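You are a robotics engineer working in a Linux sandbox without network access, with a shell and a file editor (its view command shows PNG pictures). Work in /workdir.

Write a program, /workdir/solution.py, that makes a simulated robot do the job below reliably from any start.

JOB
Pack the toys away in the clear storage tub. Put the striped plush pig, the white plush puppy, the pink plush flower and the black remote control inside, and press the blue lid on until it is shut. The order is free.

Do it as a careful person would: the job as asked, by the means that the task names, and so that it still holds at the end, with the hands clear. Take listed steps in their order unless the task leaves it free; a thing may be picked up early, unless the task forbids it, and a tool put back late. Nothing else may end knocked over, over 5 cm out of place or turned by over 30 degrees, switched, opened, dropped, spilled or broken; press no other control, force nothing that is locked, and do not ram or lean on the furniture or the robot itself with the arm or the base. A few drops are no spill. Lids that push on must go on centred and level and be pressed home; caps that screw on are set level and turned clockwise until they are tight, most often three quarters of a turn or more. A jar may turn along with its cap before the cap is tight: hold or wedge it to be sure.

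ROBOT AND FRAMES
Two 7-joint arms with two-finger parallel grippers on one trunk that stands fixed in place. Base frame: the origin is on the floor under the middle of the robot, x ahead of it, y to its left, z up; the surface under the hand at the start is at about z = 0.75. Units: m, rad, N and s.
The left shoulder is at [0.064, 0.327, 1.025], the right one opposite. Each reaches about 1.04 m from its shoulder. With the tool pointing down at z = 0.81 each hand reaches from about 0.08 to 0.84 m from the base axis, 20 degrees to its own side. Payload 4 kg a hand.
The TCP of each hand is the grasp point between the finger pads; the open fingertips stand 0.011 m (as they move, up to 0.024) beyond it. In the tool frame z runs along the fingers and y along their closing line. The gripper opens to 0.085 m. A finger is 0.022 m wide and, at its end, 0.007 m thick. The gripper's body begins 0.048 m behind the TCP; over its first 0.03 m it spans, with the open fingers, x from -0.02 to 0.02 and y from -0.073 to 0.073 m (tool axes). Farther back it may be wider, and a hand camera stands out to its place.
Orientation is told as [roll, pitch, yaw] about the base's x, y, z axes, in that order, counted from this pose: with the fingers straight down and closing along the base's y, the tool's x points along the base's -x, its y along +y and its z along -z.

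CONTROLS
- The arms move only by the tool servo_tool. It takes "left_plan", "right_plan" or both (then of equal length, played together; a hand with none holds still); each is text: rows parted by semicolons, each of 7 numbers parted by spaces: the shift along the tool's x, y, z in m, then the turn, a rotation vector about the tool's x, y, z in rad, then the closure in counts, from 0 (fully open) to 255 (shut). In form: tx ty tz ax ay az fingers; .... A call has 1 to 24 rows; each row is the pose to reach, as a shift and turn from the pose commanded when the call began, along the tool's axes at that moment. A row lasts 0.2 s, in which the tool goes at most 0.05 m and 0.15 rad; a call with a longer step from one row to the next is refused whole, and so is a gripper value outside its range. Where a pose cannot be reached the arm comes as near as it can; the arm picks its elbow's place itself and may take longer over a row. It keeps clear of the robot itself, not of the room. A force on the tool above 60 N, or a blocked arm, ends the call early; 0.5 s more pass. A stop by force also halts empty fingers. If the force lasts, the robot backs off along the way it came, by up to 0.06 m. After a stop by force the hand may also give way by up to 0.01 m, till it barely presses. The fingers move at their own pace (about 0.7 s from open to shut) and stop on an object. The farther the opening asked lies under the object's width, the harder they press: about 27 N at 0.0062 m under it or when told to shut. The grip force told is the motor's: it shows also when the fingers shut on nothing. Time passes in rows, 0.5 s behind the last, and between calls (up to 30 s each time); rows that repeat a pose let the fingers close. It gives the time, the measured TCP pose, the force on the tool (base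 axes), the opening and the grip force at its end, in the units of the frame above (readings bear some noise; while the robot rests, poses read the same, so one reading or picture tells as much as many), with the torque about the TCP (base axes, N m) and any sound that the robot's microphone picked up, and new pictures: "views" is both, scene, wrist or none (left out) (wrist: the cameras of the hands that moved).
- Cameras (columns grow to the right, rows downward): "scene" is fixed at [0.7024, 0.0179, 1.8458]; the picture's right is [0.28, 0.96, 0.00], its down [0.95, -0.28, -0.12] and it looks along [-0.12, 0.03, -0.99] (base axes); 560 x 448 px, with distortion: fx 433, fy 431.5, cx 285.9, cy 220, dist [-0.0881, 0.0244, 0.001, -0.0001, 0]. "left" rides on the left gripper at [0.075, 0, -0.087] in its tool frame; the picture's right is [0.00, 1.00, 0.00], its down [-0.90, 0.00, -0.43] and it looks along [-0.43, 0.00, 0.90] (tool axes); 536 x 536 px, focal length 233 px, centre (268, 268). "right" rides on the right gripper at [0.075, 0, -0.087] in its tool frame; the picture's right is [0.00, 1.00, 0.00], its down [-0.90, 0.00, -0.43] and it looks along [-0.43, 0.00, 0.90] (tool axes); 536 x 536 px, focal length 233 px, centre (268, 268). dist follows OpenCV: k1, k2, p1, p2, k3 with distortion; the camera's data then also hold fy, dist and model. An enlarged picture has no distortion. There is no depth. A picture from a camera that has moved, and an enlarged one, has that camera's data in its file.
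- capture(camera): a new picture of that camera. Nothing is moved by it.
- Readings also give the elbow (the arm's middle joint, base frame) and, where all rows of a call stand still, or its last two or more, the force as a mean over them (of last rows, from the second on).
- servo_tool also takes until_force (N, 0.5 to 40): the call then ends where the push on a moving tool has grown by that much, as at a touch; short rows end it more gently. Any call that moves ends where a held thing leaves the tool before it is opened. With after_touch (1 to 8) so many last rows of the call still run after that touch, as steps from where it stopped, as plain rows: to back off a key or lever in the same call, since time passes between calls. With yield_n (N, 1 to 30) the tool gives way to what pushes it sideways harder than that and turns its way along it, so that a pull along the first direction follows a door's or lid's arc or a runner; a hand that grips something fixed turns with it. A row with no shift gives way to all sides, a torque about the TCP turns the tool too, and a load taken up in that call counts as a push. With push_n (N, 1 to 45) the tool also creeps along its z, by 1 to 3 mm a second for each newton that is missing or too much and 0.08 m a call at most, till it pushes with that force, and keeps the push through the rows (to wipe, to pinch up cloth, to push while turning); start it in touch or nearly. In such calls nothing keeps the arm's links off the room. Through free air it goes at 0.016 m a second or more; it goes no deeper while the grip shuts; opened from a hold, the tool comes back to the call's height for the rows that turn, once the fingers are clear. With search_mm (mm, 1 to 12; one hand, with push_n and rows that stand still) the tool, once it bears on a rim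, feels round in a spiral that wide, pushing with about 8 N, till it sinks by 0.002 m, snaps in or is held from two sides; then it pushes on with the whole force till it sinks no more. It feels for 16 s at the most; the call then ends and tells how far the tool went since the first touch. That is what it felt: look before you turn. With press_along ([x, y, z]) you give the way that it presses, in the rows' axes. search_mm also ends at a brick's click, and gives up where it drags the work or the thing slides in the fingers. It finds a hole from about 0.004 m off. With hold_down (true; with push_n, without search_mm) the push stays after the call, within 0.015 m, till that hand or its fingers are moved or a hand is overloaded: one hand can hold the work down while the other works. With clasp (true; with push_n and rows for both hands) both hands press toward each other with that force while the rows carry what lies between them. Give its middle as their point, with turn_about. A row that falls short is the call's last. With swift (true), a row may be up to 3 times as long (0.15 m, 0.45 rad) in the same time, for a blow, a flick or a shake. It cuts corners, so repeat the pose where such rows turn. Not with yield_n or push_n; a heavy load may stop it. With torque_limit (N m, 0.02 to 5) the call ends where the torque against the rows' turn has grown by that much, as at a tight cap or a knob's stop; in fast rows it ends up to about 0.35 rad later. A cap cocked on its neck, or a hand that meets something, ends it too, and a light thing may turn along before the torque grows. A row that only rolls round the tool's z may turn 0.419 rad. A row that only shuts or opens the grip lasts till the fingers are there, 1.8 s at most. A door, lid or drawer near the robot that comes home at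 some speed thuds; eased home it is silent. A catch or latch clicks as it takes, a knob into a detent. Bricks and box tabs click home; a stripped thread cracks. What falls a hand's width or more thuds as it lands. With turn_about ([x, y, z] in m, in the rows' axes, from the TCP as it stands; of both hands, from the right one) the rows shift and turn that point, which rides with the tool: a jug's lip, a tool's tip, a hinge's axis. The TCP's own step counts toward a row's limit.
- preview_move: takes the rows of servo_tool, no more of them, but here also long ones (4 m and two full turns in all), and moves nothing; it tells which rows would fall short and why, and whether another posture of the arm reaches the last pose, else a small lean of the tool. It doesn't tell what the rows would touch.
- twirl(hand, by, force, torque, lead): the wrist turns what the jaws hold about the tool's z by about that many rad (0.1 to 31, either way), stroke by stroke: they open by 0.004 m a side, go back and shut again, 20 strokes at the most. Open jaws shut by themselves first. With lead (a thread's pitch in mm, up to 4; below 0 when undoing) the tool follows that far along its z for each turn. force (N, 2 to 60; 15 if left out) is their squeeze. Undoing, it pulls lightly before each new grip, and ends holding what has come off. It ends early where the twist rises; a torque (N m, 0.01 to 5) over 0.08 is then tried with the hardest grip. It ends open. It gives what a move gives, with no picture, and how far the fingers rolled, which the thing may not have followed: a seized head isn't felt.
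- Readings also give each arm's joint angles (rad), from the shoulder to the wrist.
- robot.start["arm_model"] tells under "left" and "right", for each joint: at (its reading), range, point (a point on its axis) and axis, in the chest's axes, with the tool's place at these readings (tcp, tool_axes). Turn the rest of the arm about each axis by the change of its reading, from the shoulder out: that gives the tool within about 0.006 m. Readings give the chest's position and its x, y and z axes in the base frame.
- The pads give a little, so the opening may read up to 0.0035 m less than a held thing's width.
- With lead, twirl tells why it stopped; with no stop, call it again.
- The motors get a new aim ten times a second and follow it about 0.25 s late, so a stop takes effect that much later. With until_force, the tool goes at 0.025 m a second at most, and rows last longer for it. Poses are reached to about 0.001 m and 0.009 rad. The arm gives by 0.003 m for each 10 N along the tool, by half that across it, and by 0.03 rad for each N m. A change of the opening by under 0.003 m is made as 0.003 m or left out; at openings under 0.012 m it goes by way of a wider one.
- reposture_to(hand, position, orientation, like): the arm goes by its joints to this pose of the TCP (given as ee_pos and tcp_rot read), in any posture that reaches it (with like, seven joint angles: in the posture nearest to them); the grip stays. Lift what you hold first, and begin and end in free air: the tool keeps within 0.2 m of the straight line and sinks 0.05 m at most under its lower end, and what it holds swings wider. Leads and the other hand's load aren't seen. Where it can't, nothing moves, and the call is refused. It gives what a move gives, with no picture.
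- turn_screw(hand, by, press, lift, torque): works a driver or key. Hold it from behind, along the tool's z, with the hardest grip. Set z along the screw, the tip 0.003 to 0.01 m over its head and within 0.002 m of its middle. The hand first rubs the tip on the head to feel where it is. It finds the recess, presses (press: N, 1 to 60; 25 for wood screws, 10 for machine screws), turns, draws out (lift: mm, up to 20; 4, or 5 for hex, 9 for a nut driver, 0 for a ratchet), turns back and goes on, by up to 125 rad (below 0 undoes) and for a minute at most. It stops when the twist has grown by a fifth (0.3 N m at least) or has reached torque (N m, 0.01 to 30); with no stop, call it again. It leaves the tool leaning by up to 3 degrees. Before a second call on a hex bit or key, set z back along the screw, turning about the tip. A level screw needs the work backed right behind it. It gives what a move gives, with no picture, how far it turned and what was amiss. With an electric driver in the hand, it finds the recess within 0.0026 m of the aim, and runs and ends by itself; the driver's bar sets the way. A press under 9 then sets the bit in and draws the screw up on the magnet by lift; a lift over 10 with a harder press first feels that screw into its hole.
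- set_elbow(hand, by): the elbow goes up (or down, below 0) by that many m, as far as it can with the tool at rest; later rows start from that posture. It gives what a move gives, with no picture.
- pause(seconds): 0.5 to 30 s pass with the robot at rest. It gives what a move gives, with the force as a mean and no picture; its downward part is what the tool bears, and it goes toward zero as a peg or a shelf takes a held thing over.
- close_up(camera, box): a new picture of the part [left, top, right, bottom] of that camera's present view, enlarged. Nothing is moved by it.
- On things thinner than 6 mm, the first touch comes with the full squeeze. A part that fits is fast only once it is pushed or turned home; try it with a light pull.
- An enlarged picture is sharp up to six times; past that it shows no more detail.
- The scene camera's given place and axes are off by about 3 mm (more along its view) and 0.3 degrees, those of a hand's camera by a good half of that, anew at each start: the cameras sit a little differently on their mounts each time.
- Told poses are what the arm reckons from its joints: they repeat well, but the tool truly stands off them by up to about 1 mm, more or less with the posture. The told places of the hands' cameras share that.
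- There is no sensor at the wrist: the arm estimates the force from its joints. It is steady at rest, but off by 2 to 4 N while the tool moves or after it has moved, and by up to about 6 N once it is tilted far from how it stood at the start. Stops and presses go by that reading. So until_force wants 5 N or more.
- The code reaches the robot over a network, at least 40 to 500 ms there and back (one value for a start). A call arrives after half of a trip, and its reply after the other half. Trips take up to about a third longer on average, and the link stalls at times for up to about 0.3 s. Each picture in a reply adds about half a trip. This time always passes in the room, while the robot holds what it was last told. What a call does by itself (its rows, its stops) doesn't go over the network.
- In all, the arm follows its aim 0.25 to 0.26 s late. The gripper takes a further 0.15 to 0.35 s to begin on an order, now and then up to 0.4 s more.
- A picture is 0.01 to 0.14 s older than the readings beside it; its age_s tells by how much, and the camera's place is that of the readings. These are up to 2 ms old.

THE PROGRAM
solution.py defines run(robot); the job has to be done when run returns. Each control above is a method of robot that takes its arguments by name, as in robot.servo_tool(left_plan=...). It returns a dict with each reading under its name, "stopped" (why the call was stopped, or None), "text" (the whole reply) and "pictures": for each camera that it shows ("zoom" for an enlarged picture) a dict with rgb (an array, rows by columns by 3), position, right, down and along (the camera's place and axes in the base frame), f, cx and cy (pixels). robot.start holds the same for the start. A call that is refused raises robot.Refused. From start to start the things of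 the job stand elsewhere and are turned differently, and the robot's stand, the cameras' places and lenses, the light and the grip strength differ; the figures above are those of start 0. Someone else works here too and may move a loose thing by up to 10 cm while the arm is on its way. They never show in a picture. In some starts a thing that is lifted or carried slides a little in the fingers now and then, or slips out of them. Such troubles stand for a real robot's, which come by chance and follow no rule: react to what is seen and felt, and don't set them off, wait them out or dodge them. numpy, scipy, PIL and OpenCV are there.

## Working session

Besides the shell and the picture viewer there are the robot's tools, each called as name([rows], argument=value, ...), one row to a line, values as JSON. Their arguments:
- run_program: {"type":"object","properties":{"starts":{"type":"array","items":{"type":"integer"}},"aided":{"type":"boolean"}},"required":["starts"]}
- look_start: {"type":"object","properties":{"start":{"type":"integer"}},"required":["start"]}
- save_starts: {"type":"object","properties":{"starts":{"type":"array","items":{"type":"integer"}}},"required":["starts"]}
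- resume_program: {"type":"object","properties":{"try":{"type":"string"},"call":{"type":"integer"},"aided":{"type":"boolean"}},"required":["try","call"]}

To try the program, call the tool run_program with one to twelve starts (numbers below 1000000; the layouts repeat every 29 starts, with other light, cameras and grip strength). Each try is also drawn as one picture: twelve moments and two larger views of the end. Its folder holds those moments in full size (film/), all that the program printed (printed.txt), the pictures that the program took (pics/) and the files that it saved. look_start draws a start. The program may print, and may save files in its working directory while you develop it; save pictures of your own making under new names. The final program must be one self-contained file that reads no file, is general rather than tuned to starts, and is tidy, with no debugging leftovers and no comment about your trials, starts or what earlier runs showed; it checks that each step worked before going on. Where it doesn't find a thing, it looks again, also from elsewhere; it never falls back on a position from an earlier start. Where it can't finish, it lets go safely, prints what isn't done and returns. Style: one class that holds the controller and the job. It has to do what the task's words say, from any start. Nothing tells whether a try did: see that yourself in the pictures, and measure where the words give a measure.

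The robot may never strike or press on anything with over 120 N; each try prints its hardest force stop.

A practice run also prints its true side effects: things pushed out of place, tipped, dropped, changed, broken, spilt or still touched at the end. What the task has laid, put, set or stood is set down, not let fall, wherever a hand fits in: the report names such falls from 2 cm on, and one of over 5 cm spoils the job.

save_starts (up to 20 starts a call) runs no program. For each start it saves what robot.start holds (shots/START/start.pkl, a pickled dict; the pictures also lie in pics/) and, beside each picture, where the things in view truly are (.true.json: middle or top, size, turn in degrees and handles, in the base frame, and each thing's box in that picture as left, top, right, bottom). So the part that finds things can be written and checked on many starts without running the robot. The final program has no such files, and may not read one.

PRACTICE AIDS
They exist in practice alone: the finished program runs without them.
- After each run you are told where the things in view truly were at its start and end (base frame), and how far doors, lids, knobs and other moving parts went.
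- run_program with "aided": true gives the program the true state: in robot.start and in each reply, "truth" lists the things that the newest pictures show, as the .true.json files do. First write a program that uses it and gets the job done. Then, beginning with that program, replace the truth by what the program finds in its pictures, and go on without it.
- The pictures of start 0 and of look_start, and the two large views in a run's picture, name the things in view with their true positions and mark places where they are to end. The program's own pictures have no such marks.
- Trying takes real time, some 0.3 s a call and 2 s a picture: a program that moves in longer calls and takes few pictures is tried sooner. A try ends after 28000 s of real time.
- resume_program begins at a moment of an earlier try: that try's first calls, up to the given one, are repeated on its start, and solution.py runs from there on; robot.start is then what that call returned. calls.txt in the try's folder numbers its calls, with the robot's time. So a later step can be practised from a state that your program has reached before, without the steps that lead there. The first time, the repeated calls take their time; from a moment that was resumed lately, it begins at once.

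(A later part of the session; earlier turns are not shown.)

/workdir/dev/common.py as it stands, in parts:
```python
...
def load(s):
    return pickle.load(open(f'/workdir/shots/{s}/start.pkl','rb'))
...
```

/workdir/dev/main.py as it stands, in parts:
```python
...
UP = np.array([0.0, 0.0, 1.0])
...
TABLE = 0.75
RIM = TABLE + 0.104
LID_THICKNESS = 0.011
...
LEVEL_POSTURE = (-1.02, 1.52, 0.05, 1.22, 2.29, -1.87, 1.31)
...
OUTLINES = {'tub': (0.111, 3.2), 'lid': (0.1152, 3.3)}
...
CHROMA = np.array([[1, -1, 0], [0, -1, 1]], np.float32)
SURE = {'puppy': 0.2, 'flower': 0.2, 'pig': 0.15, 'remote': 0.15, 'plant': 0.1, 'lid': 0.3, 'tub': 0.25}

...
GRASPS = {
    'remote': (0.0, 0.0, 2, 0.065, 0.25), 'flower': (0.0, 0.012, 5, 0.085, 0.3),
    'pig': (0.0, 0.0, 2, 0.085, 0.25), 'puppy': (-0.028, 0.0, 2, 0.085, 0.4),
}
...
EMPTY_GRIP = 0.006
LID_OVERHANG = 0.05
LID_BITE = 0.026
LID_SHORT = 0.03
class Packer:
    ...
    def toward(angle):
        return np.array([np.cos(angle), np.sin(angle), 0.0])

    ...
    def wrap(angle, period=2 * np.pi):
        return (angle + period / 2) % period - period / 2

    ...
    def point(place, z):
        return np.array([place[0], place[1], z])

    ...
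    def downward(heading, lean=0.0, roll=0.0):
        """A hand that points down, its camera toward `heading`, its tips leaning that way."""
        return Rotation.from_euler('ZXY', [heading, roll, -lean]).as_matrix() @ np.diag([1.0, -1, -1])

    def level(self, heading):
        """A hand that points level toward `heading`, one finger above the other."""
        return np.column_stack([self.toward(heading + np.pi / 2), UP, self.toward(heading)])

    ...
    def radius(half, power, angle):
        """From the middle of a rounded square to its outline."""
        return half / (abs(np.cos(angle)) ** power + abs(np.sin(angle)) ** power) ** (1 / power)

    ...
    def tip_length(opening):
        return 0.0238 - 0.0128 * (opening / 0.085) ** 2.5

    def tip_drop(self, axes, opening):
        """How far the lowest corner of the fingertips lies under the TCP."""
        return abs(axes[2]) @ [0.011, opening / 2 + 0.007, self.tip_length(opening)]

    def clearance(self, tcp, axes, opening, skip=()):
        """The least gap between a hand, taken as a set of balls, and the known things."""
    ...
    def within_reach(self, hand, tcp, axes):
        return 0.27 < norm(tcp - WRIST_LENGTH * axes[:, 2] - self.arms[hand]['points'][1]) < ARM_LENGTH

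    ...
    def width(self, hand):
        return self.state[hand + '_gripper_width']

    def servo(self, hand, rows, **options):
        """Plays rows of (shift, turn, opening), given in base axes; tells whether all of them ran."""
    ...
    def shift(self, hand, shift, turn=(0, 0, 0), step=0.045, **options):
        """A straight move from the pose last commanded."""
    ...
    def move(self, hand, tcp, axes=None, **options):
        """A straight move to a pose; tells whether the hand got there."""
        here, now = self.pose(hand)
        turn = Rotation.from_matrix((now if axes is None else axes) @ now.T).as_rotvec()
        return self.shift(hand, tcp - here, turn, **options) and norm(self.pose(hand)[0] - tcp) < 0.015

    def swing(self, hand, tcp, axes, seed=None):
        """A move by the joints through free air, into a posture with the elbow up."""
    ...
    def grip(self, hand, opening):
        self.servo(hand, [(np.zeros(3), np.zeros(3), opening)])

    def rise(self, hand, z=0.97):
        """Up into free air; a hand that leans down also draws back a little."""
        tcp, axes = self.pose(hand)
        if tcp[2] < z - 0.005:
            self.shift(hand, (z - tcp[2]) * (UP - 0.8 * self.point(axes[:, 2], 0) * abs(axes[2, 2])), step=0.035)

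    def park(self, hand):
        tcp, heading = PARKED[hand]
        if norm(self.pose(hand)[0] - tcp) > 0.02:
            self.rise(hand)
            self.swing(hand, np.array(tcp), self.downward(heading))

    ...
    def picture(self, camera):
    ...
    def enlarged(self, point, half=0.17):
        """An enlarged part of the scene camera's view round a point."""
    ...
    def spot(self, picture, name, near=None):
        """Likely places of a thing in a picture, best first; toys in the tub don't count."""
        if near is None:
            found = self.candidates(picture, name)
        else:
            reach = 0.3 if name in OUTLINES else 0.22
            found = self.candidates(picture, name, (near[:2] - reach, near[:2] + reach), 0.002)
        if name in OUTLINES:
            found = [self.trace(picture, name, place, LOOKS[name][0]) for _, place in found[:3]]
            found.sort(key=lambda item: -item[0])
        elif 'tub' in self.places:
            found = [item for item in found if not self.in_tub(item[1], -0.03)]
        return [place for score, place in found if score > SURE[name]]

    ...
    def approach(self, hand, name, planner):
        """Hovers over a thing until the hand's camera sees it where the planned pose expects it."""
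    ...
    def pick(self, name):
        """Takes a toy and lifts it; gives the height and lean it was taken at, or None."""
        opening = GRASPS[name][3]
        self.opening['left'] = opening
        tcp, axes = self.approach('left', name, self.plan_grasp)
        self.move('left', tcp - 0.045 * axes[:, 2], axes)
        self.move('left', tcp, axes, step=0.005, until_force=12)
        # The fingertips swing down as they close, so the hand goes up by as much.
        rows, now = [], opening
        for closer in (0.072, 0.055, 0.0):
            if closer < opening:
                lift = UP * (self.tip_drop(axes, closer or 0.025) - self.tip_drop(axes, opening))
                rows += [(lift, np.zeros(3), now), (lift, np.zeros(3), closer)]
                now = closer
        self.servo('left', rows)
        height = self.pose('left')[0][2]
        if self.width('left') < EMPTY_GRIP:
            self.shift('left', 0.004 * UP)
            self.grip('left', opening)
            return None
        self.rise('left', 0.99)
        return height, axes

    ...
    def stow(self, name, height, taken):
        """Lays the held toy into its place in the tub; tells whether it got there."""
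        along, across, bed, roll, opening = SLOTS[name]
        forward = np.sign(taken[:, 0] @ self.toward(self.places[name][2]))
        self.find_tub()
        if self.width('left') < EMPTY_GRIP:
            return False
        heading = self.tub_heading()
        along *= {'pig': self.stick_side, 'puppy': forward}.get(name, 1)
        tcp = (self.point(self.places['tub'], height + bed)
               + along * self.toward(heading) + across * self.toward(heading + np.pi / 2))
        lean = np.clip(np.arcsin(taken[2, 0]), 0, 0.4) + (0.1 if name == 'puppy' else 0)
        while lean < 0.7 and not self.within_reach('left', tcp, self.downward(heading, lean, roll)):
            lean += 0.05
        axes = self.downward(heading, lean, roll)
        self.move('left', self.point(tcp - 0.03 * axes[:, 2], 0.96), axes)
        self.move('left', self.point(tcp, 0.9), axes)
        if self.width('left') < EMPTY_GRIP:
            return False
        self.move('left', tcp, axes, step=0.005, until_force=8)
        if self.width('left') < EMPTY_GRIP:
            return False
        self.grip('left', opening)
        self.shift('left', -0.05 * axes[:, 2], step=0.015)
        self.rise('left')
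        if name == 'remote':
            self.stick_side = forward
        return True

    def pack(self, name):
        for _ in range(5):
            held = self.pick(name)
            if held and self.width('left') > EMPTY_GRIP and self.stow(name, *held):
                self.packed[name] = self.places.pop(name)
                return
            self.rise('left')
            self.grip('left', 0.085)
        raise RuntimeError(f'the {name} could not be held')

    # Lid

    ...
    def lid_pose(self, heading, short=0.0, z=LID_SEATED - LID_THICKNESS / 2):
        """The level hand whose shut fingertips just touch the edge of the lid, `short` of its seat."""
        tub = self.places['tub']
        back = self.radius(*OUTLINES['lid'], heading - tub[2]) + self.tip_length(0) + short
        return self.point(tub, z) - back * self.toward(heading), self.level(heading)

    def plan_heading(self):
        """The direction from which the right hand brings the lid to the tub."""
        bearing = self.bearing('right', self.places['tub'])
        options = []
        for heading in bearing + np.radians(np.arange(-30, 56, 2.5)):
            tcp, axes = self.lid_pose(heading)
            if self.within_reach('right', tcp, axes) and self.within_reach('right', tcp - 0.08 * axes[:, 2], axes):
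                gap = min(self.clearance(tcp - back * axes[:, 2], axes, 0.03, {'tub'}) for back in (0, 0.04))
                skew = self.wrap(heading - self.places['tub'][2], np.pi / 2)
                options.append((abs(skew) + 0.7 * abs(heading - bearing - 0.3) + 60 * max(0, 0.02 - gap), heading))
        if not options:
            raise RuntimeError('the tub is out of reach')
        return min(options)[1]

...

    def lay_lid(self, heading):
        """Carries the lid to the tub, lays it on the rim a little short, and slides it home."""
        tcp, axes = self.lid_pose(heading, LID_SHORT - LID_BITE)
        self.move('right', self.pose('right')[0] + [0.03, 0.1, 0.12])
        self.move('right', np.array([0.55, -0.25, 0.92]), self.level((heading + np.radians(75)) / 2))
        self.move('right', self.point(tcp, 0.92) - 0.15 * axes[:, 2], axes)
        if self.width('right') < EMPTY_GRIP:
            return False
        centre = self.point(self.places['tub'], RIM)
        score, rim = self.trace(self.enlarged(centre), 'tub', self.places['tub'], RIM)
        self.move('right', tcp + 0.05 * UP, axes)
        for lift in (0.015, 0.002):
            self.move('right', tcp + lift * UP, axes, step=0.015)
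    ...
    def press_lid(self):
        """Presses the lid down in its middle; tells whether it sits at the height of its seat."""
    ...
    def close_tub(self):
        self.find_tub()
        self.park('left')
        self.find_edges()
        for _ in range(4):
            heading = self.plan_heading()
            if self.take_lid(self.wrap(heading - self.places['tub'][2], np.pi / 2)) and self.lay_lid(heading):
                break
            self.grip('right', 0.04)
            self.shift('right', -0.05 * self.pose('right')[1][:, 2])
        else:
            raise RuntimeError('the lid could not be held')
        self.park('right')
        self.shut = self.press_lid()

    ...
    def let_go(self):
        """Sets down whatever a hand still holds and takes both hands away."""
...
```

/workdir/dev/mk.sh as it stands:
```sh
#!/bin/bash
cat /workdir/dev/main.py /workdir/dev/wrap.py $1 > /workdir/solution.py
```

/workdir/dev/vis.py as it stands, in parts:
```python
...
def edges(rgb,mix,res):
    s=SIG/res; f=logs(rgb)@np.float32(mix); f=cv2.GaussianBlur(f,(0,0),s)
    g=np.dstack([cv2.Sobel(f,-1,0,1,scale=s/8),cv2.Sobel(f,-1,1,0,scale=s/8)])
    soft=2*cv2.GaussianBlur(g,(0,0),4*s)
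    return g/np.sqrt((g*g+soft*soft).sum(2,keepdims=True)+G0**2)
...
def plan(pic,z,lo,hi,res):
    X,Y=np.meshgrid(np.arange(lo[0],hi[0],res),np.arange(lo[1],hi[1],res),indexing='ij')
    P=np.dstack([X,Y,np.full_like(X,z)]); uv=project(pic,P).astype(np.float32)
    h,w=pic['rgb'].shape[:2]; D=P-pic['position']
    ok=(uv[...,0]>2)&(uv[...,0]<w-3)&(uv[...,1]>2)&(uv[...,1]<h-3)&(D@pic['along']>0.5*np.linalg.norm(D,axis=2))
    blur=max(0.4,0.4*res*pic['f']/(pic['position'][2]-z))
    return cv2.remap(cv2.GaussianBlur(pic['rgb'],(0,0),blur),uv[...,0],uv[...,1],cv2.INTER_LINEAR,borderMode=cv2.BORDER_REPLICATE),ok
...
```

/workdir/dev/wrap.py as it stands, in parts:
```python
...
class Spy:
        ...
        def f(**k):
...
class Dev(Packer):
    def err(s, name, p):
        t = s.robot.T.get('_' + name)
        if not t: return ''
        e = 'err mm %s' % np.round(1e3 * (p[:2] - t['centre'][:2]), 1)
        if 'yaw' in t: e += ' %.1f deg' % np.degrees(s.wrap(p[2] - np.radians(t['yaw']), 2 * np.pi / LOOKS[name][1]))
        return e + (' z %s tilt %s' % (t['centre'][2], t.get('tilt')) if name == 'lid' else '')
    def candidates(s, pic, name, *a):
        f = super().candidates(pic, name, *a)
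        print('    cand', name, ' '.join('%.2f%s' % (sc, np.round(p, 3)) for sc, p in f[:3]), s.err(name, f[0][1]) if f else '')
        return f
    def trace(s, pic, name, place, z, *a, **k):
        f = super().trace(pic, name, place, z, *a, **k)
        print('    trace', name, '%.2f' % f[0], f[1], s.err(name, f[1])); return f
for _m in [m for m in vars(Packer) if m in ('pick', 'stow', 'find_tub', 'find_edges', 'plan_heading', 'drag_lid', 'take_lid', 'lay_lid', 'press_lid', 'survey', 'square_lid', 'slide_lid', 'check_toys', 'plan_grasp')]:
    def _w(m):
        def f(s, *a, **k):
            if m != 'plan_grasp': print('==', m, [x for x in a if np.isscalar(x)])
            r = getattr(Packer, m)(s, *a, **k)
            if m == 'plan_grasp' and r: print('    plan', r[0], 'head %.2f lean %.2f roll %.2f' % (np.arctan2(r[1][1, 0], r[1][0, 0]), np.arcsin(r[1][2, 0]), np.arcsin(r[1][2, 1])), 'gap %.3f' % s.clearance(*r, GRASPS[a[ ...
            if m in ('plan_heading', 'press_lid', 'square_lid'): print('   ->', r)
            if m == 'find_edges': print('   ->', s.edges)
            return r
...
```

```bash
cd /workdir; cut -c1-190 runs/026_start0/printed.txt | head -215
```

```text
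== survey []
[1] 8s repos r [0.1998, -0.6499, 1.1002] w 0.0852 F [2.8, -0.2, 0.2] [-1.1, 0.1, 0.1, 1.6, -0.0, 1.5, -0.0] 
[2] 18s repos l [0.2, 0.7002, 1.0999] w 0.0852 F [-1.3, 0.4, 0.0] [-1.2, 0.2, 0.0, 1.5, -0.0, 1.5, 0.0] 
[3] capture {'camera': 'scene'}
    cand tub 0.68[0.825 0.313 0.   ] 0.35[0.519 0.121 1.152] 0.34[0.513 0.049 1.361] err mm [5. 3.] 0.0 deg
    trace tub 0.79 [0.8258 0.3116 0.0011] err mm [5.8 1.6] 0.1 deg
    trace tub 0.15 [0.5222 0.1222 1.0447] err mm [-297.8 -187.8] -30.1 deg
    trace tub 0.18 [0.5092 0.0458 1.2848] err mm [-310.8 -264.2] -16.4 deg
    cand plant 0.49[0.684 0.085 2.443] 0.22[0.663 0.109 5.585] 0.00[0.855 0.049 4.363] err mm [1. 1.] -91.0 deg
    cand lid 0.68[ 0.807 -0.305  0.   ] 0.15[ 0.81  -0.254  1.466] 0.10[ 0.807 -0.344  1.466] 
    trace lid 0.65 [ 0.8084 -0.3049  0.0023] 
    trace lid 0.15 [ 0.8107 -0.2577  1.4574] 
    trace lid 0.15 [ 0.8068 -0.3408  1.4963] 
    cand remote 0.51[0.57  0.331 5.061] 0.21[0.807 0.415 3.142] 0.19[0.9   0.055 4.363] err mm [7. 4.] 0.0 deg
    cand flower 0.63[ 0.702 -0.047  0.628] 0.07[0.855 0.091 0.628] 0.07[0.828 0.082 0.   ] err mm [10.  2.]
    cand pig 0.45[ 0.504 -0.101  4.538] 0.14[ 0.654 -0.533  1.571] 0.13[0.819 0.217 1.571] err mm [4. 3.]
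    cand puppy 0.48[0.843 0.085 0.   ] 0.21[ 0.693 -0.494  3.316] 0.15[ 0.81  -0.482  0.175] err mm [3. 4.]
== pick ['remote']
    plan [0.57   0.331  0.7724] head -1.22 lean 0.25 roll 0.00 gap 0.082
[4] 25s repos l [0.5579, 0.363, 0.9425] w 0.0852 F [0.3, 0.7, -0.1] [-0.3, 0.5, -0.1, 1.6, -0.2, 1.0, 1.5] 
[5] capture {'camera': 'left'}
    cand remote 0.60[0.562 0.325 5.061] 0.28[0.556 0.345 5.061] 0.21[0.572 0.303 1.92 ] err mm [-1. -2.] 0.0 deg
    plan [0.562  0.325  0.7724] head -1.22 lean 0.25 roll 0.00 gap 0.090
[6] 27s servo l [0.5578, 0.336, 0.8154] w 0.0653 F [0.0, -0.6, -0.6]  
[7] 29s servo l [0.5623, 0.3256, 0.7725] w 0.0653 F [-1.0, 0.4, 0.6]  
[8] 32s servo l [0.5625, 0.3256, 0.7793] w 0.0308 F [-1.0, -0.4, -0.2]  
[9] 34s servo l [0.5486, 0.363, 0.9897] w 0.0308 F [-0.6, 0.1, -0.9]  
    ~ remote [0.563, 0.327, 0.761] -> [0.548, 0.364, 0.972] yaw -70.0 tilt 0 top None
== stow ['remote', np.float64(0.7793)]
== find_tub []
[10] 40s repos l [0.6656, 0.3152, 0.9999] w 0.0308 F [-0.4, -0.3, -1.4] [0.0, 0.4, 0.0, 1.5, -0.0, 0.7, 0.0] 
    ~ remote [0.548, 0.364, 0.972] -> [0.668, 0.315, 0.983] yaw -1.0 tilt 11 top None
[11] capture {'camera': 'left'}
    cand tub 0.61[0.818 0.308 0.   ] 0.21[0.826 0.224 0.209] 0.21[0.742 0.504 0.   ] err mm [-2.2 -2.4] 0.0 deg
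    trace tub 0.76 [0.8183 0.3066 0.0018] err mm [-1.7 -3.4] 0.1 deg
    trace tub 0.17 [0.8236 0.2236 0.3083] err mm [  3.6 -86.4] 17.7 deg
    trace tub 0.35 [ 0.7466  0.5009 -0.009 ] err mm [-73.4 190.9] -0.5 deg
[12] 42s servo l [0.8112, 0.2745, 0.9607] w 0.0308 F [-0.3, -0.5, 0.0]  
    ~ remote [0.668, 0.315, 0.983] -> [0.81, 0.271, 0.944] yaw 0.0 tilt 12 top None
[13] 43s servo l [0.8189, 0.2695, 0.8996] w 0.0308 F [-1.7, 0.7, -1.0]  
    ~ remote [0.81, 0.271, 0.944] -> [0.817, 0.265, 0.883] yaw 0.0 tilt 12 top None
[14] 48s servo l [0.818, 0.2695, 0.7842] w 0.0308 F [-0.4, 0.5, 1.3]  
    ~ remote [0.817, 0.265, 0.883] -> [0.817, 0.265, 0.768] yaw 0.0 tilt 12 top None
[15] 49s servo l [0.8181, 0.2695, 0.7844] w 0.0416 F [0.0, 0.6, 1.7]  
    ~ remote [0.817, 0.265, 0.768] -> [0.818, 0.266, 0.764] yaw -1.0 tilt 0 top None
[16] 51s servo l [0.8056, 0.2801, 0.8314] w 0.0416 F [-0.2, -0.6, -1.1]  
[17] 52s servo l [0.7796, 0.2999, 0.9699] w 0.0416 F [-1.0, 0.8, -1.8]  
== pick ['flower']
    plan [ 0.7117 -0.0541  0.7664] head -0.63 lean 0.25 roll 0.00 gap 0.018
[18] 55s repos l [0.6834, -0.0334, 0.9361] w 0.0416 F [0.6, 0.0, -0.6] [0.5, 0.9, -0.0, 0.8, -0.0, 1.2, 0.1] 
[19] capture {'camera': 'left'}
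    cand flower 0.64[ 0.692 -0.051  0.628] 0.18[ 0.702 -0.031  1.152] 0.07[0.818 0.073 0.   ] err mm [ 0. -2.]
    cand plant 0.01[0.728 0.073 2.967] 0.00[0.872 0.081 0.873] 0.00[0.84  0.041 4.189] err mm [ 45. -11.] -61.0 deg
    plan [ 0.7017 -0.0581  0.7664] head -0.63 lean 0.25 roll 0.00 gap 0.018
[20] 57s servo l [0.6926, -0.0523, 0.81] w 0.0848 F [-0.1, 0.6, -0.8]  
[21] 59s servo l [0.7025, -0.0581, 0.7677] w 0.0852 F [0.4, 0.0, 2.5]  
[22] 63s servo l [0.7024, -0.0581, 0.7786] w 0.0152 F [0.9, 0.3, 0.3]  
    ~ flower [0.692, -0.049, 0.768] -> [0.69, -0.046, 0.778] yaw None tilt None top 0.802
[23] 65s servo l [0.6698, -0.0335, 0.9905] w 0.0152 F [-0.4, 0.4, -0.6]  
    ~ flower [0.69, -0.046, 0.778] -> [0.657, -0.021, 0.988] yaw None tilt None top 1.012
== stow ['flower', np.float64(0.7786)]
== find_tub []
[24] 68s repos l [0.6585, 0.3114, 1.0006] w 0.0152 F [-0.1, -0.9, -0.6] [0.0, 0.4, 0.0, 1.6, -0.0, 0.7, 0.0] 
    ~ flower [0.657, -0.021, 0.988] -> [0.642, 0.314, 0.995] yaw None tilt None top 1.024
[25] capture {'camera': 'left'}
    cand tub 0.69[0.818 0.307 0.   ] 0.27[0.82  0.347 1.466] 0.21[0.74  0.501 0.   ] err mm [-1.7 -3.4] 0.0 deg
    trace tub 0.86 [0.8181 0.307  0.0036] err mm [-1.9 -3. ] 0.2 deg
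    trace tub 0.25 [0.8177 0.3491 1.5472] err mm [-2.3 39.1] -1.4 deg
    trace tub 0.33 [ 0.7446  0.4998 -0.0033] err mm [-75.4 189.8] -0.2 deg
[26] 71s servo l [0.8224, 0.3225, 0.959] w 0.0152 F [-0.1, 0.2, -1.1]  
    ~ flower [0.642, 0.314, 0.995] -> [0.805, 0.325, 0.958] yaw None tilt None top 0.982
[27] 72s servo l [0.8303, 0.3272, 0.9009] w 0.0152 F [-0.1, 0.3, -0.5]  
    ~ flower [0.805, 0.325, 0.958] -> [0.813, 0.33, 0.899] yaw None tilt None top 0.924
[28] 77s servo l [0.8299, 0.3268, 0.7894] w 0.0152 F [-0.4, 0.6, -0.1]  
    ~ flower [0.813, 0.33, 0.899] -> [0.813, 0.33, 0.788] yaw None tilt None top 0.813
[29] 78s servo l [0.8298, 0.3268, 0.7898] w 0.0784 F [-0.7, 0.6, -1.1]  
    ~ flower [0.813, 0.33, 0.788] -> [0.819, 0.337, 0.771] yaw None tilt None top 0.79
[30] 80s servo l [0.8164, 0.3195, 0.837] w 0.0784 F [-1.2, 0.0, -1.5]  
[31] 81s servo l [0.792, 0.3041, 0.9702] w 0.0784 F [1.0, -1.0, -0.7]  
== pick ['pig']
    plan [ 0.504  -0.101   0.7664] head -1.75 lean 0.25 roll 0.00 gap 0.149
[32] 86s repos l [0.5093, -0.0672, 0.9364] w 0.0784 F [-0.4, 0.5, -0.6] [0.6, 0.7, -0.1, 1.2, -0.2, 1.1, 1.2] 
[33] capture {'camera': 'left'}
    cand pig 0.38[ 0.504 -0.101  4.538] 0.08[ 0.488 -0.133  1.745] 0.08[ 0.506 -0.073  1.396] err mm [4. 3.]
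    plan [ 0.504  -0.101   0.7664] head -1.75 lean 0.25 roll 0.00 gap 0.149
[34] 88s servo l [0.506, -0.0909, 0.8098] w 0.0852 F [-1.3, 0.9, 0.0]  
[35] 90s servo l [0.5035, -0.1003, 0.7662] w 0.0852 F [-0.6, -0.3, 0.9]  
[36] 98s servo l [0.5039, -0.1006, 0.7793] w 0.0156 F [-1.0, 0.0, 1.6]  
    ~ pig [0.5, -0.104, 0.776] -> [0.504, -0.107, 0.775] yaw None tilt None top 0.806
[37] 101s servo l [0.5112, -0.0609, 0.9893] w 0.0152 F [0.1, 0.0, -0.7]  
    ~ pig [0.504, -0.107, 0.775] -> [0.511, -0.067, 0.984] yaw None tilt None top 1.016
== stow ['pig', np.float64(0.7793)]
== find_tub []
[38] 105s repos l [0.658, 0.3116, 0.9997] w 0.0152 F [-0.7, -1.0, -0.6] [0.0, 0.4, -0.0, 1.6, -0.0, 0.7, 0.0] 
    ~ pig [0.511, -0.067, 0.984] -> [0.665, 0.312, 0.995] yaw None tilt None top 1.028
[39] capture {'camera': 'left'}
    cand tub 0.57[0.816 0.307 0.   ] 0.23[0.838 0.309 0.   ] 0.22[0.74  0.501 0.   ] err mm [-3.9 -3. ] 0.0 deg
    trace tub 0.70 [0.8168 0.3071 0.0179] err mm [-3.2 -2.9] 1.0 deg
    trace tub 0.25 [0.8342 0.308  0.0664] err mm [14.2 -2. ] 3.8 deg
    trace tub 0.34 [0.7426 0.5001 0.0161] err mm [-77.4 190.1] 0.9 deg
[40] 107s servo l [0.783, 0.2736, 0.9599] w 0.0152 F [-0.5, -0.1, -0.3]  
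    ~ pig [0.665, 0.312, 0.995] -> [0.789, 0.272, 0.955] yaw None tilt None top 0.986
[41] 108s servo l [0.7886, 0.2664, 0.9003] w 0.0152 F [0.4, 0.3, -0.5]  
    ~ pig [0.789, 0.272, 0.955] -> [0.795, 0.265, 0.895] yaw None tilt None top 0.926
[42] 112s servo l [0.7894, 0.2675, 0.8107] w 0.0152 F [-0.7, 0.5, 0.4]  
    ~ pig [0.795, 0.265, 0.895] -> [0.796, 0.266, 0.806] yaw None tilt None top 0.836
[43] 114s servo l [0.7894, 0.2675, 0.811] w 0.0616 F [-0.9, 0.5, 0.4]  
    ~ pig [0.796, 0.266, 0.806] -> [0.792, 0.268, 0.802] yaw None tilt None top 0.83
[44] 115s servo l [0.7773, 0.2788, 0.8577] w 0.0616 F [-0.2, 0.3, -0.1]  
    ~ pig [0.792, 0.268, 0.802] -> [0.792, 0.273, 0.802] yaw None tilt None top 0.829
[45] 117s servo l [0.7551, 0.2983, 0.97] w 0.0616 F [0.7, 0.8, -0.9]  
== pick ['puppy']
    plan [0.815  0.085  0.7671] head 0.00 lean 0.35 roll 0.00 gap 0.007
[46] 119s repos l [0.7673, 0.0847, 0.9369] w 0.0616 F [0.5, -0.4, -0.8] [0.4, 0.9, 0.1, 0.8, 0.1, 1.1, -0.4] 
[47] capture {'camera': 'left'}
    cand puppy 0.49[0.837 0.079 0.   ] 0.15[0.821 0.103 1.047] 0.14[0.785 0.097 5.236] err mm [-3. -2.]
    cand plant 0.37[0.676 0.083 2.443] 0.18[0.694 0.093 1.92 ] 0.13[0.656 0.101 5.411] err mm [-7. -1.] -91.0 deg
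    cand tub 0.23[0.835 0.171 1.047] 0.15[0.799 0.175 0.   ] err mm [  14.8 -138.9] -30.0 deg
    trace tub 0.26 [0.8347 0.1702 1.0241] err mm [  14.7 -139.8] -31.3 deg
    trace tub 0.21 [ 0.7987  0.172  -0.0287] err mm [ -21.3 -138. ] -1.6 deg
    plan [0.809  0.079  0.7671] head 0.00 lean 0.35 roll 0.00 gap -0.071
[48] 121s servo l [0.7949, 0.0787, 0.8133] w 0.0852 F [-0.7, 1.3, 2.4]  
[49] 124s servo l [0.807, 0.08, 0.7638] w 0.0852 F [-1.2, 0.1, 1.6]  
[50] 128s servo l [0.8072, 0.0794, 0.7757] w 0.0144 F [-0.5, 0.9, 2.1]  
    ~ puppy [0.84, 0.081, 0.768] -> [0.847, 0.078, 0.769] yaw None tilt None top 0.796
[51] 130s servo l [0.7528, 0.0793, 0.9894] w 0.014 F [0.5, -0.7, -0.7]  
    ~ puppy [0.847, 0.078, 0.769] -> [0.792, 0.076, 0.978] yaw None tilt None top 1.005
== stow ['puppy', np.float64(0.7757)]
== find_tub []
[52] 133s repos l [0.6778, 0.2027, 0.9999] w 0.014 F [0.1, 0.2, -0.6] [0.2, 0.5, -0.0, 1.4, 0.0, 0.8, -0.0] 
    ~ puppy [0.792, 0.076, 0.978] -> [0.717, 0.191, 0.992] yaw None tilt None top 1.019
[53] capture {'camera': 'left'}
    cand tub 0.52[0.817 0.306 0.   ] 0.20[0.797 0.128 1.466] 0.18[0.819 0.23  1.466] err mm [-3.3 -3.8] 0.0 deg
    trace tub 0.66 [0.818  0.3058 0.0007] err mm [-2.  -4.2] 0.0 deg
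    trace tub 0.22 [0.7925 0.1312 1.6494] err mm [ -27.5 -178.8] 4.5 deg
    trace tub 0.17 [0.8156 0.2311 1.5745] err mm [ -4.4 -78.9] 0.2 deg
[54] 135s repos l [0.6579, 0.3093, 1.0] w 0.014 F [0.4, -0.8, -0.8] [0.0, 0.4, -0.0, 1.6, 0.0, 0.7, -0.0] 
    ~ puppy [0.717, 0.191, 0.992] -> [0.699, 0.305, 0.991] yaw None tilt None top 1.018
[55] capture {'camera': 'left'}
    cand tub 0.40[0.816 0.308 0.   ] 0.30[0.806 0.29  0.628] 0.21[0.796 0.252 0.942] err mm [-4.  -2.2] 0.0 deg
    trace tub 0.55 [0.8177 0.3062 0.0365] err mm [-2.3 -3.8] 2.1 deg
    trace tub 0.36 [0.8044 0.2835 0.5675] err mm [-15.6 -26.5] 32.5 deg
    trace tub 0.23 [0.7966 0.2486 0.9402] err mm [-23.4 -61.4] -36.1 deg
[56] 137s servo l [0.7841, 0.3256, 0.9608] w 0.014 F [-0.1, 1.1, -0.4]  
    ~ puppy [0.699, 0.305, 0.991] -> [0.825, 0.325, 0.953] yaw None tilt None top 0.98
[57] 139s servo l [0.797, 0.3273, 0.8998] w 0.014 F [-0.4, 0.6, -0.3]  
    ~ puppy [0.825, 0.325, 0.953] -> [0.838, 0.326, 0.891] yaw None tilt None top 0.919
[58] 143s servo l [0.7969, 0.3254, 0.8164] w 0.014 F [-0.6, 0.0, -0.2]  
    ~ puppy [0.838, 0.326, 0.891] -> [0.838, 0.324, 0.807] yaw None tilt None top 0.834
[59] 144s servo l [0.7968, 0.3255, 0.8164] w 0.0612 F [-0.3, 0.3, 0.0]  
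    ~ pig [0.792, 0.273, 0.802] -> [0.791, 0.258, 0.802] yaw None tilt None top 0.829
    ~ puppy [0.838, 0.324, 0.807] -> [0.84, 0.321, 0.802] yaw None tilt None top 0.827
[60] 146s servo l [0.7749, 0.3243, 0.8611] w 0.0612 F [0.4, 1.2, -0.8]  
[61] 148s servo l [0.7412, 0.3225, 0.9708] w 0.0608 F [-0.7, -0.4, 0.1]  
    ~ puppy [0.84, 0.321, 0.802] -> [0.84, 0.318, 0.799] yaw None tilt None top 0.823
== find_tub []
[62] 149s repos l [0.6569, 0.3107, 0.9999] w 0.0612 F [-0.1, 0.6, -1.0] [0.0, 0.4, 0.0, 1.6, 0.0, 0.7, -0.0] 
[63] capture {'camera': 'left'}
    cand tub 0.69[0.818 0.308 0.   ] 0.25[0.814 0.262 1.466] 0.24[0.794 0.252 0.942] err mm [-2.3 -1.8] 0.0 deg
    trace tub 0.88 [0.8178 0.3068 0.0062] err mm [-2.2 -3.2] 0.4 deg
    trace tub 0.21 [0.8163 0.2645 1.5474] err mm [ -3.7 -45.5] -1.3 deg
    trace tub 0.15 [0.7944 0.2508 0.9629] err mm [-25.6 -59.2] -34.8 deg
[64] 153s repos l [0.1997, 0.6998, 1.0997] w 0.0612 F [-0.3, 0.8, -0.9] [-1.2, 0.2, 0.1, 1.5, -0.0, 1.5, 0.0] 
== find_edges []
[65] 157s repos r [0.3998, -0.2995, 1.1001] w 0.0852 F [0.8, -1.6, -0.3] [0.1, -0.2, -0.0, 1.9, 0.0, 1.1, -0.1] 
[66] capture {'camera': 'right'}
   -> [ 0.278 -0.45 ]
== plan_heading []
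   -> 0.17997446804677097
== take_lid [np.float64(0.173785291670282)]
== drag_lid []
[67] 161s repos r [0.7506, -0.3072, 0.9499] w 0.0852 F [1.4, 1.1, -2.3] [0.0, 0.9, 0.0, 0.9, -0.0, 1.2, 0.0] 
[68] capture {'camera': 'right'}
    cand lid 0.63[ 0.8   -0.311  0.   ] 0.12[ 0.804 -0.257  1.466] 0.10[ 0.798 -0.347  1.466] err mm [ 0.4 -0.9] 0.0 deg z 0.755 tilt 0
    trace lid 0.71 [ 0.7999 -0.3107  0.0035] err mm [-0.1 -0.7] 0.2 deg z 0.755 tilt 0
    trace lid 0.70 [ 0.7999 -0.3103  1.5742] err mm [-0.1 -0.3] 0.2 deg z 0.755 tilt 0
    trace lid 0.17 [ 0.7987 -0.3406  1.5397] err mm [ -1.3 -30.6] -1.8 deg z 0.755 tilt 0
[69] 163s servo r [0.7693, -0.3123, 0.7952] w 0.0653 F [1.9, -0.9, -2.2]  
[70] 166s servo r [0.7703, -0.3123, 0.7795] w 0.0653 F [1.4, -0.2, 1.0]  ["stopped in row 9 (right hand): the force on the tool changed by as much as was asked; the commanded pose now lies o
[71] 166s servo r [0.7712, -0.312, 0.7794] w 0.0657 F [1.1, 0.5, 6.5]  
[72] 171s servo r [0.4167, -0.3718, 0.7804] w 0.0636 F [8.2, 3.3, 15.6]  
    ~ lid [0.8, -0.31, 0.755] -> [0.459, -0.367, 0.755] yaw -103.0 tilt 0 top None
[73] 172s servo r [0.4105, -0.3724, 0.8121] w 0.0608 F [2.8, 0.5, -1.0]  ['stopped in row 1 (right hand): the held thing left the tool; the commanded pose is now the measured one']
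    ~ lid [0.459, -0.367, 0.755] -> [0.454, -0.368, 0.755] yaw -103.0 tilt 0 top None
[74] 174s servo r [0.3873, -0.3633, 0.9699] w 0.0647 F [1.4, -1.1, -1.9]  
[75] 176s repos r [0.381, -0.3775, 0.9497] w 0.0647 F [0.8, 1.0, 1.1] [-0.1, 0.0, 0.0, 2.2, -0.0, 0.7, 0.0] 
[76] capture {'camera': 'right'}
    cand lid 0.57[ 0.454 -0.367  1.361] 0.12[ 0.462 -0.309  1.466] 0.11[ 0.49  -0.373  1.361] err mm [0.  0.6] 1.0 deg z 0.755 tilt 0
    trace lid 0.68 [ 0.4537 -0.3672  1.3475] err mm [-0.3  0.8] 0.2 deg z 0.755 tilt 0
    trace lid 0.59 [ 0.4537 -0.3672  1.3468] err mm [-0.3  0.8] 0.2 deg z 0.755 tilt 0
    trace lid 0.14 [ 0.4951 -0.3745  1.4376] err mm [41.1 -6.5] 5.4 deg z 0.755 tilt 0
[77] 178s servo r [0.4228, -0.3648, 0.7956] w 0.0647 F [2.5, -1.0, 0.0]  
[78] 180s servo r [0.4232, -0.3648, 0.7801] w 0.0647 F [1.6, -1.8, 2.1]  ["stopped in row 8 (right hand): the force on the tool changed by as much as was asked; the commanded pose now lies o
[79] 181s servo r [0.4233, -0.3646, 0.7796] w 0.066 F [-0.2, -1.5, 11.9]  
[80] 183s servo r [0.4144, -0.3758, 0.7799] w 0.064 F [4.7, 1.4, 15.2]  
[81] 184s servo r [0.4096, -0.3762, 0.8128] w 0.0657 F [1.3, -0.3, -2.6]  
    ~ lid [0.454, -0.368, 0.755] -> [0.447, -0.368, 0.755] yaw -103.0 tilt 0 top None
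[82] 186s servo r [0.386, -0.3697, 0.9698] w 0.0657 F [0.2, -1.0, -0.6]  
[83] 187s repos r [0.3802, -0.3778, 0.9496] w 0.0657 F [1.7, 0.1, 1.0] [0.1, 0.0, 0.3, 2.2, -0.0, 0.7, 0.0] 
[84] capture {'camera': 'right'}
    cand lid 0.57[ 0.448 -0.367  1.361] 0.13[ 0.456 -0.317  1.361] 0.10[ 0.494 -0.373  1.466] err mm [1.  0.6] 1.0 deg z 0.755 tilt 0
    trace lid 0.68 [ 0.4471 -0.3675  1.3448] err mm [0.1 0.5] 0.1 deg z 0.755 tilt 0
    trace lid 0.15 [ 0.4554 -0.328   1.3613] err mm [ 8.4 40. ] 1.0 deg z 0.755 tilt 0
    trace lid 0.13 [ 0.4944 -0.3745  1.4856] err mm [47.4 -6.5] 8.1 deg z 0.755 tilt 0
[85] 189s servo r [0.4184, -0.3643, 0.7965] w 0.0657 F [0.5, -1.2, 0.8]  
[86] 192s servo r [0.4177, -0.3648, 0.7819] w 0.0564 F [0.1, -1.3, 7.7]  ["stopped in row 9 (right hand): the force on the tool changed by as much as was asked; the commanded pose now lies o
[87] 192s servo r [0.4177, -0.3645, 0.7808] w 0.062 F [-2.2, 0.1, 15.1]  
[88] 193s servo r [0.4168, -0.3681, 0.78] w 0.0657 F [2.6, -0.4, 3.5]  ['stopped in row 2 (right hand): the held thing left the tool; the commanded pose is now the measured one']
[89] 194s servo r [0.4166, -0.3692, 0.8184] w 0.0657 F [1.3, -1.2, -1.0]  
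[90] 196s servo r [0.3923, -0.3649, 0.9705] w 0.0657 F [2.2, -0.4, -2.0]  
[91] 198s repos r [0.3805, -0.3778, 0.9503] w 0.0657 F [1.7, 0.3, 1.7] [-0.2, 0.0, -0.0, 2.2, -0.0, 0.7, 0.0] 
[92] capture {'camera': 'right'}
    cand lid 0.56[ 0.448 -0.367  1.361] 0.13[ 0.458 -0.315  1.361] 0.11[ 0.444 -0.393  1.361] err mm [-1.  -0.4] -1.0 deg z 0.755 tilt 0
    trace lid 0.67 [ 0.4489 -0.367   1.377 ] err mm [-0.1 -0. ] -0.1 deg z 0.755 tilt 0
    trace lid 0.62 [ 0.4488 -0.3668  1.3808] err mm [-0.2  0.2] 0.1 deg z 0.755 tilt 0
```

View /workdir/runs/026_start0/film.png

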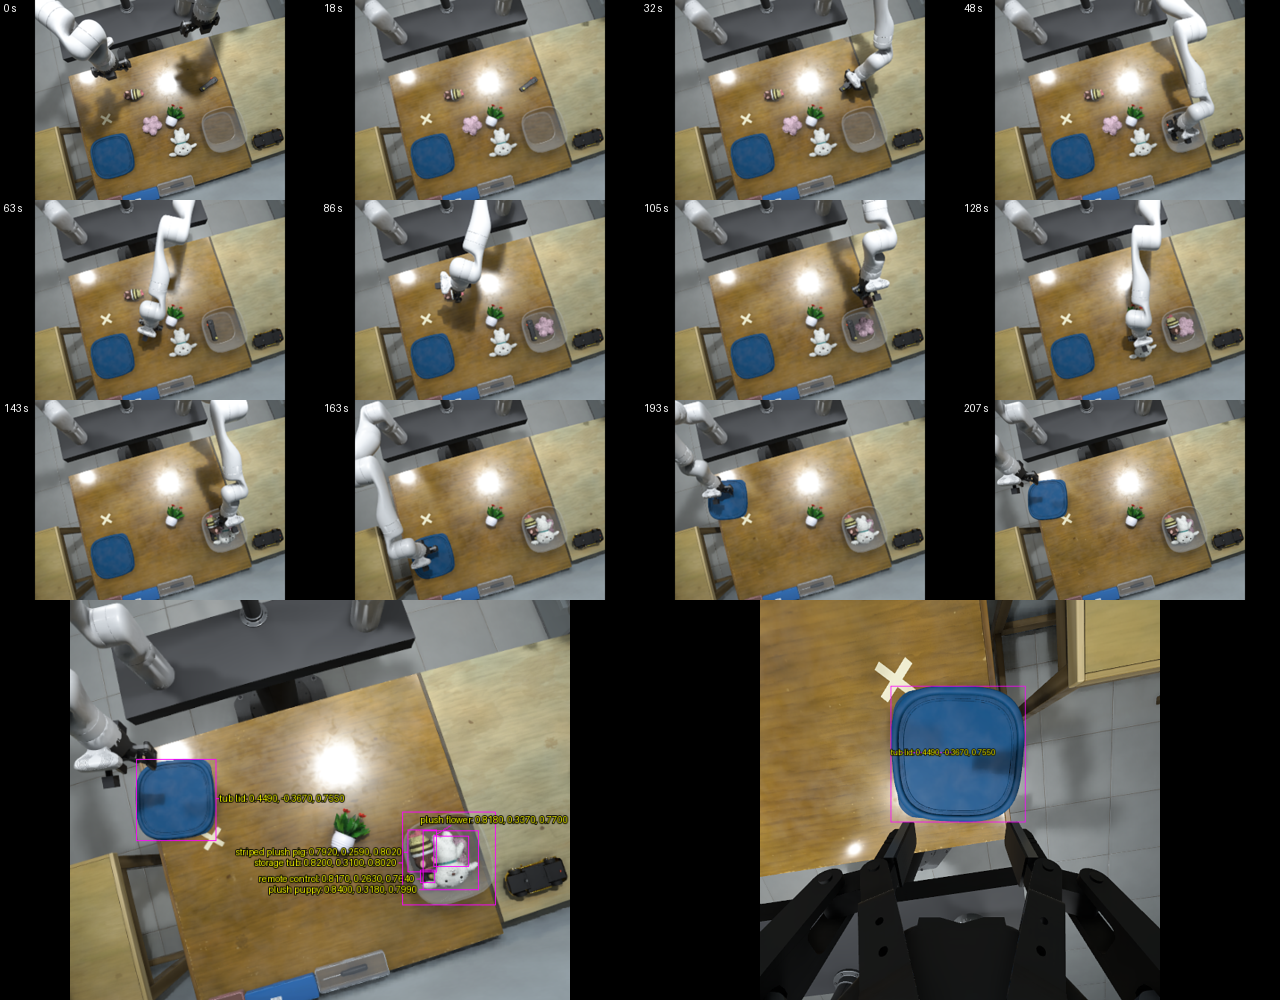

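```bash
cd /workdir/dev; python - <<'E'
s=open('main.py').read()
a=s.index("    def plan_heading(self):"); b=s.index("    def lay_lid(self")
s=s[:a]+'''    def plan_lid(self, yaw=None):
        """(cost, heading to take the lid with, heading to lay it with) for a lid turned by `yaw`.

        Without a yaw the lid is taken to lie just as wanted.  Costs from 2 on mean a risky plan.
        """
        tub = self.places['tub']
        bearing = self.bearing('right', tub)
        options = []
        for heading in bearing + np.radians(np.arange(-35, 60, 2.5)):
            tcp, axes = self.lid_pose(heading)
            if self.within_reach('right', tcp, axes) and self.within_reach('right', tcp - 0.08 * axes[:, 2], axes):
                gap = min(self.clearance(tcp - back * axes[:, 2], axes, 0.03, {'tub'}) for back in (0, 0.04))
                skew = self.wrap(heading - tub[2], np.pi / 2)
                aside = 0 if yaw is None else self.wrap(yaw + skew - LID_HEADING, np.pi / 2)
                cost = abs(skew) + 0.7 * abs(heading - bearing - 0.3) + 0.5 * abs(aside)
                cost += 100 * max(0, 0.02 - gap) + 30 * max(0, abs(aside) - 0.35)
                options.append((cost, LID_HEADING + aside, heading))
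        if not options:
            raise RuntimeError('the tub is out of reach')
        return min(options)

    def lid_goal(self, place):
        """Where the lid must be slid to from its place, or None if it can be taken as it lies."""
        cost, take, lay = self.plan_lid(place[2])
        ideal = self.plan_lid()
        far = norm(place[:2] - self.edges - [0.13, 0.07]) > 0.15
        turned = far or cost > ideal[0] + 1
        if turned:
            _, take, lay = ideal
        skew = self.wrap(lay - self.places['tub'][2], np.pi / 2)
        x = self.edges[0] + 0.13
        y = self.edges[1] + (self.radius(*OUTLINES['lid'], skew) - LID_OVERHANG) * np.sin(take)
        if not turned and abs(place[0] - x) < 0.03:
            if -0.012 < place[1] - y < 0.008:
                return None
            x = place[0]
        return np.array([x, y, place[2] + self.wrap(take - skew - place[2], np.pi / 2)])

    def plan_drag(self, name, place):
        """The pose that sets both fingertips on the lid, side by side across the way it must go."""
        bearing, goal = self.bearing('right', place), self.lid_goal(place)
        headings = [bearing]
        if goal is not None:
            way = np.arctan2(goal[1] - place[1], goal[0] - place[0]) - (goal[2] - place[2]) / 2
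            headings.insert(0, bearing + self.wrap(way - bearing, np.pi))
        for heading, lean in product(headings, np.arange(0.1, 0.9, 0.1)):
            axes = self.downward(heading, lean)
            tcp = self.point(place, TABLE + LID_THICKNESS + self.tip_drop(axes, 0.085))
            tcp -= 0.06 * self.point(axes[:, 2], 0)
            if self.within_reach('right', tcp + 0.01 * self.toward(bearing), axes):
                return tcp, axes
        return None

    def drag_lid(self):
        """Slides the lid until it stands out over the table's right edge."""
        self.grip('right', 0.085)
        for _ in range(6):
            tcp, axes = self.approach('right', 'lid', self.plan_drag)
            place = self.places['lid']
            goal = self.lid_goal(place)
            if goal is None:
                return
            self.move('right', tcp + 0.015 * UP, axes)
            self.shift('right', -0.025 * UP, step=0.003, until_force=8)
            turn = (goal[2] - place[2]) * UP
            lever = tcp - self.point(place, tcp[2])
            way = self.point(goal - place, 0) + Rotation.from_rotvec(turn).apply(lever) - lever
            press = {'push_n': 20, 'press_along': list(-axes[2])}
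            self.servo('right', [(np.zeros(3), np.zeros(3), 0.085)] * 4, **press)
            self.shift('right', way, turn, step=0.018, **press)
            self.shift('right', 0.04 * UP)
            self.places['lid'] = goal
        raise RuntimeError('the lid could not be slid to the edge')

    def take_lid(self):
        """Takes the lid by its faces at the table's edge; gives the heading to lay it with, or None."""
        place = self.places['lid']
        _, take, lay = self.plan_lid(place[2])
        ahead, axes = self.toward(take), self.level(take)
        back = self.radius(*OUTLINES['lid'], take - place[2]) + self.tip_length(LID_THICKNESS) - LID_BITE
        tcp = self.point(place, TABLE + LID_THICKNESS / 2) - back * ahead
        self.opening['right'] = 0.04
        self.swing('right', tcp - 0.06 * ahead + 0.22 * UP, axes, LEVEL_POSTURE)
        self.move('right', tcp - 0.06 * ahead, axes)
        self.move('right', tcp, axes, step=0.005, until_force=10)
        self.grip('right', 0)
        if self.width('right') > EMPTY_GRIP:
            self.shift('right', 0.03 * UP, step=0.015)
        return lay if self.width('right') > EMPTY_GRIP else None

'''+s[b:]
s=s.replace("""            heading = self.plan_heading()
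            if self.take_lid(self.wrap(heading - self.places['tub'][2], np.pi / 2)) and self.lay_lid(heading):
""","""            self.drag_lid()
            heading = self.take_lid()
            if heading is not None and self.lay_lid(heading):
""")
s=s.replace("(heading + np.radians(75)) / 2","(heading + LID_HEADING) / 2")
s=s.replace("LID_OVERHANG = 0.05\n","LID_HEADING = np.radians(72)\nLID_OVERHANG = 0.052\n")
s=s.replace("'lid': 0.3, 'tub': 0.25}","'lid': 0.35, 'tub': 0.42}")
s=s.replace("if score > SURE[name]]","if score > SURE[name] * (0.5 if near is None else 1)]")
s=s.replace("""        self.opening['left'] = opening
        tcp, axes = self.approach('left', name, self.plan_grasp)
""","""        self.grip('left', 0.085)
        tcp, axes = self.approach('left', name, self.plan_grasp)
        self.opening['left'] = opening
""").replace("""            self.rise('left')
            self.grip('left', 0.085)
        raise""","""            self.rise('left')
        raise""")
open('main.py','w').write(s)
w=open('wrap.py').read()
w=w.replace("'plan_heading', 'drag","'drag").replace("('plan_heading', 'press_lid'","('take_lid', 'press_lid'")
w=w.replace("""    def trace(s, pic""","""    def lid_goal(s, place):
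        g = super().lid_goal(place); t = (place.round(3).tolist(), None if g is None else g.round(3).tolist())
        if t != getattr(s, '_g', 0): print('    goal', t, np.round(s.plan_lid(place[2]), 2), np.round(s.plan_lid(), 2))
        s._g = t; return g
    def trace(s, pic""")
w=w.replace("print('    trace', name, '%.2f' % f[0], f[1], s.err(name, f[1])); return f","\n        if f[0] > 0.3 or 'gripper' not in pic and len(pic['rgb']) != 448: print('    trace', name, '%.2f' % f[0], f[1], s.err(name, f[1]))\n        return f").replace("        \n        if f[0]","        if f[0]")
w=w.replace("'%.2f%s' % (sc, np.round(p, 3)) for sc, p in f[:3]","'%.2f%s' % (sc, np.round(p, 3)) for sc, p in f[:2]")
w+='''
def resumed(robot, start, **places):
    st = _pickle.load(open('/workdir/shots/%d/start.pkl' % start, 'rb'))
    spy = Spy(robot); spy.start = st; d = Dev(spy); d.state = spy.pause(seconds=0.5); d.scene = d.picture('scene')
    d.packed = {n: None for n in GRASPS}; d.places = {k: np.array(v, float) for k, v in places.items()}
    return d
'''
open('wrap.py','w').write(w)
E
cat > r1.py <<'E'
def run(robot):
    d=resumed(robot,0,tub=[0.8178,0.3068,0.0062],plant=[0.676,0.083,2.443],lid=[0.808,-0.305,0]); d.edges=np.array([0.278,-0.45])
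    d.drag_lid(); h=d.take_lid(); d.lay_lid(h); d.park('right'); d.press_lid(); d.let_go(); d.enlarged(d.point(d.places['tub'],RIM))
E
./mk.sh r1.py
```

```text
(no output)
```

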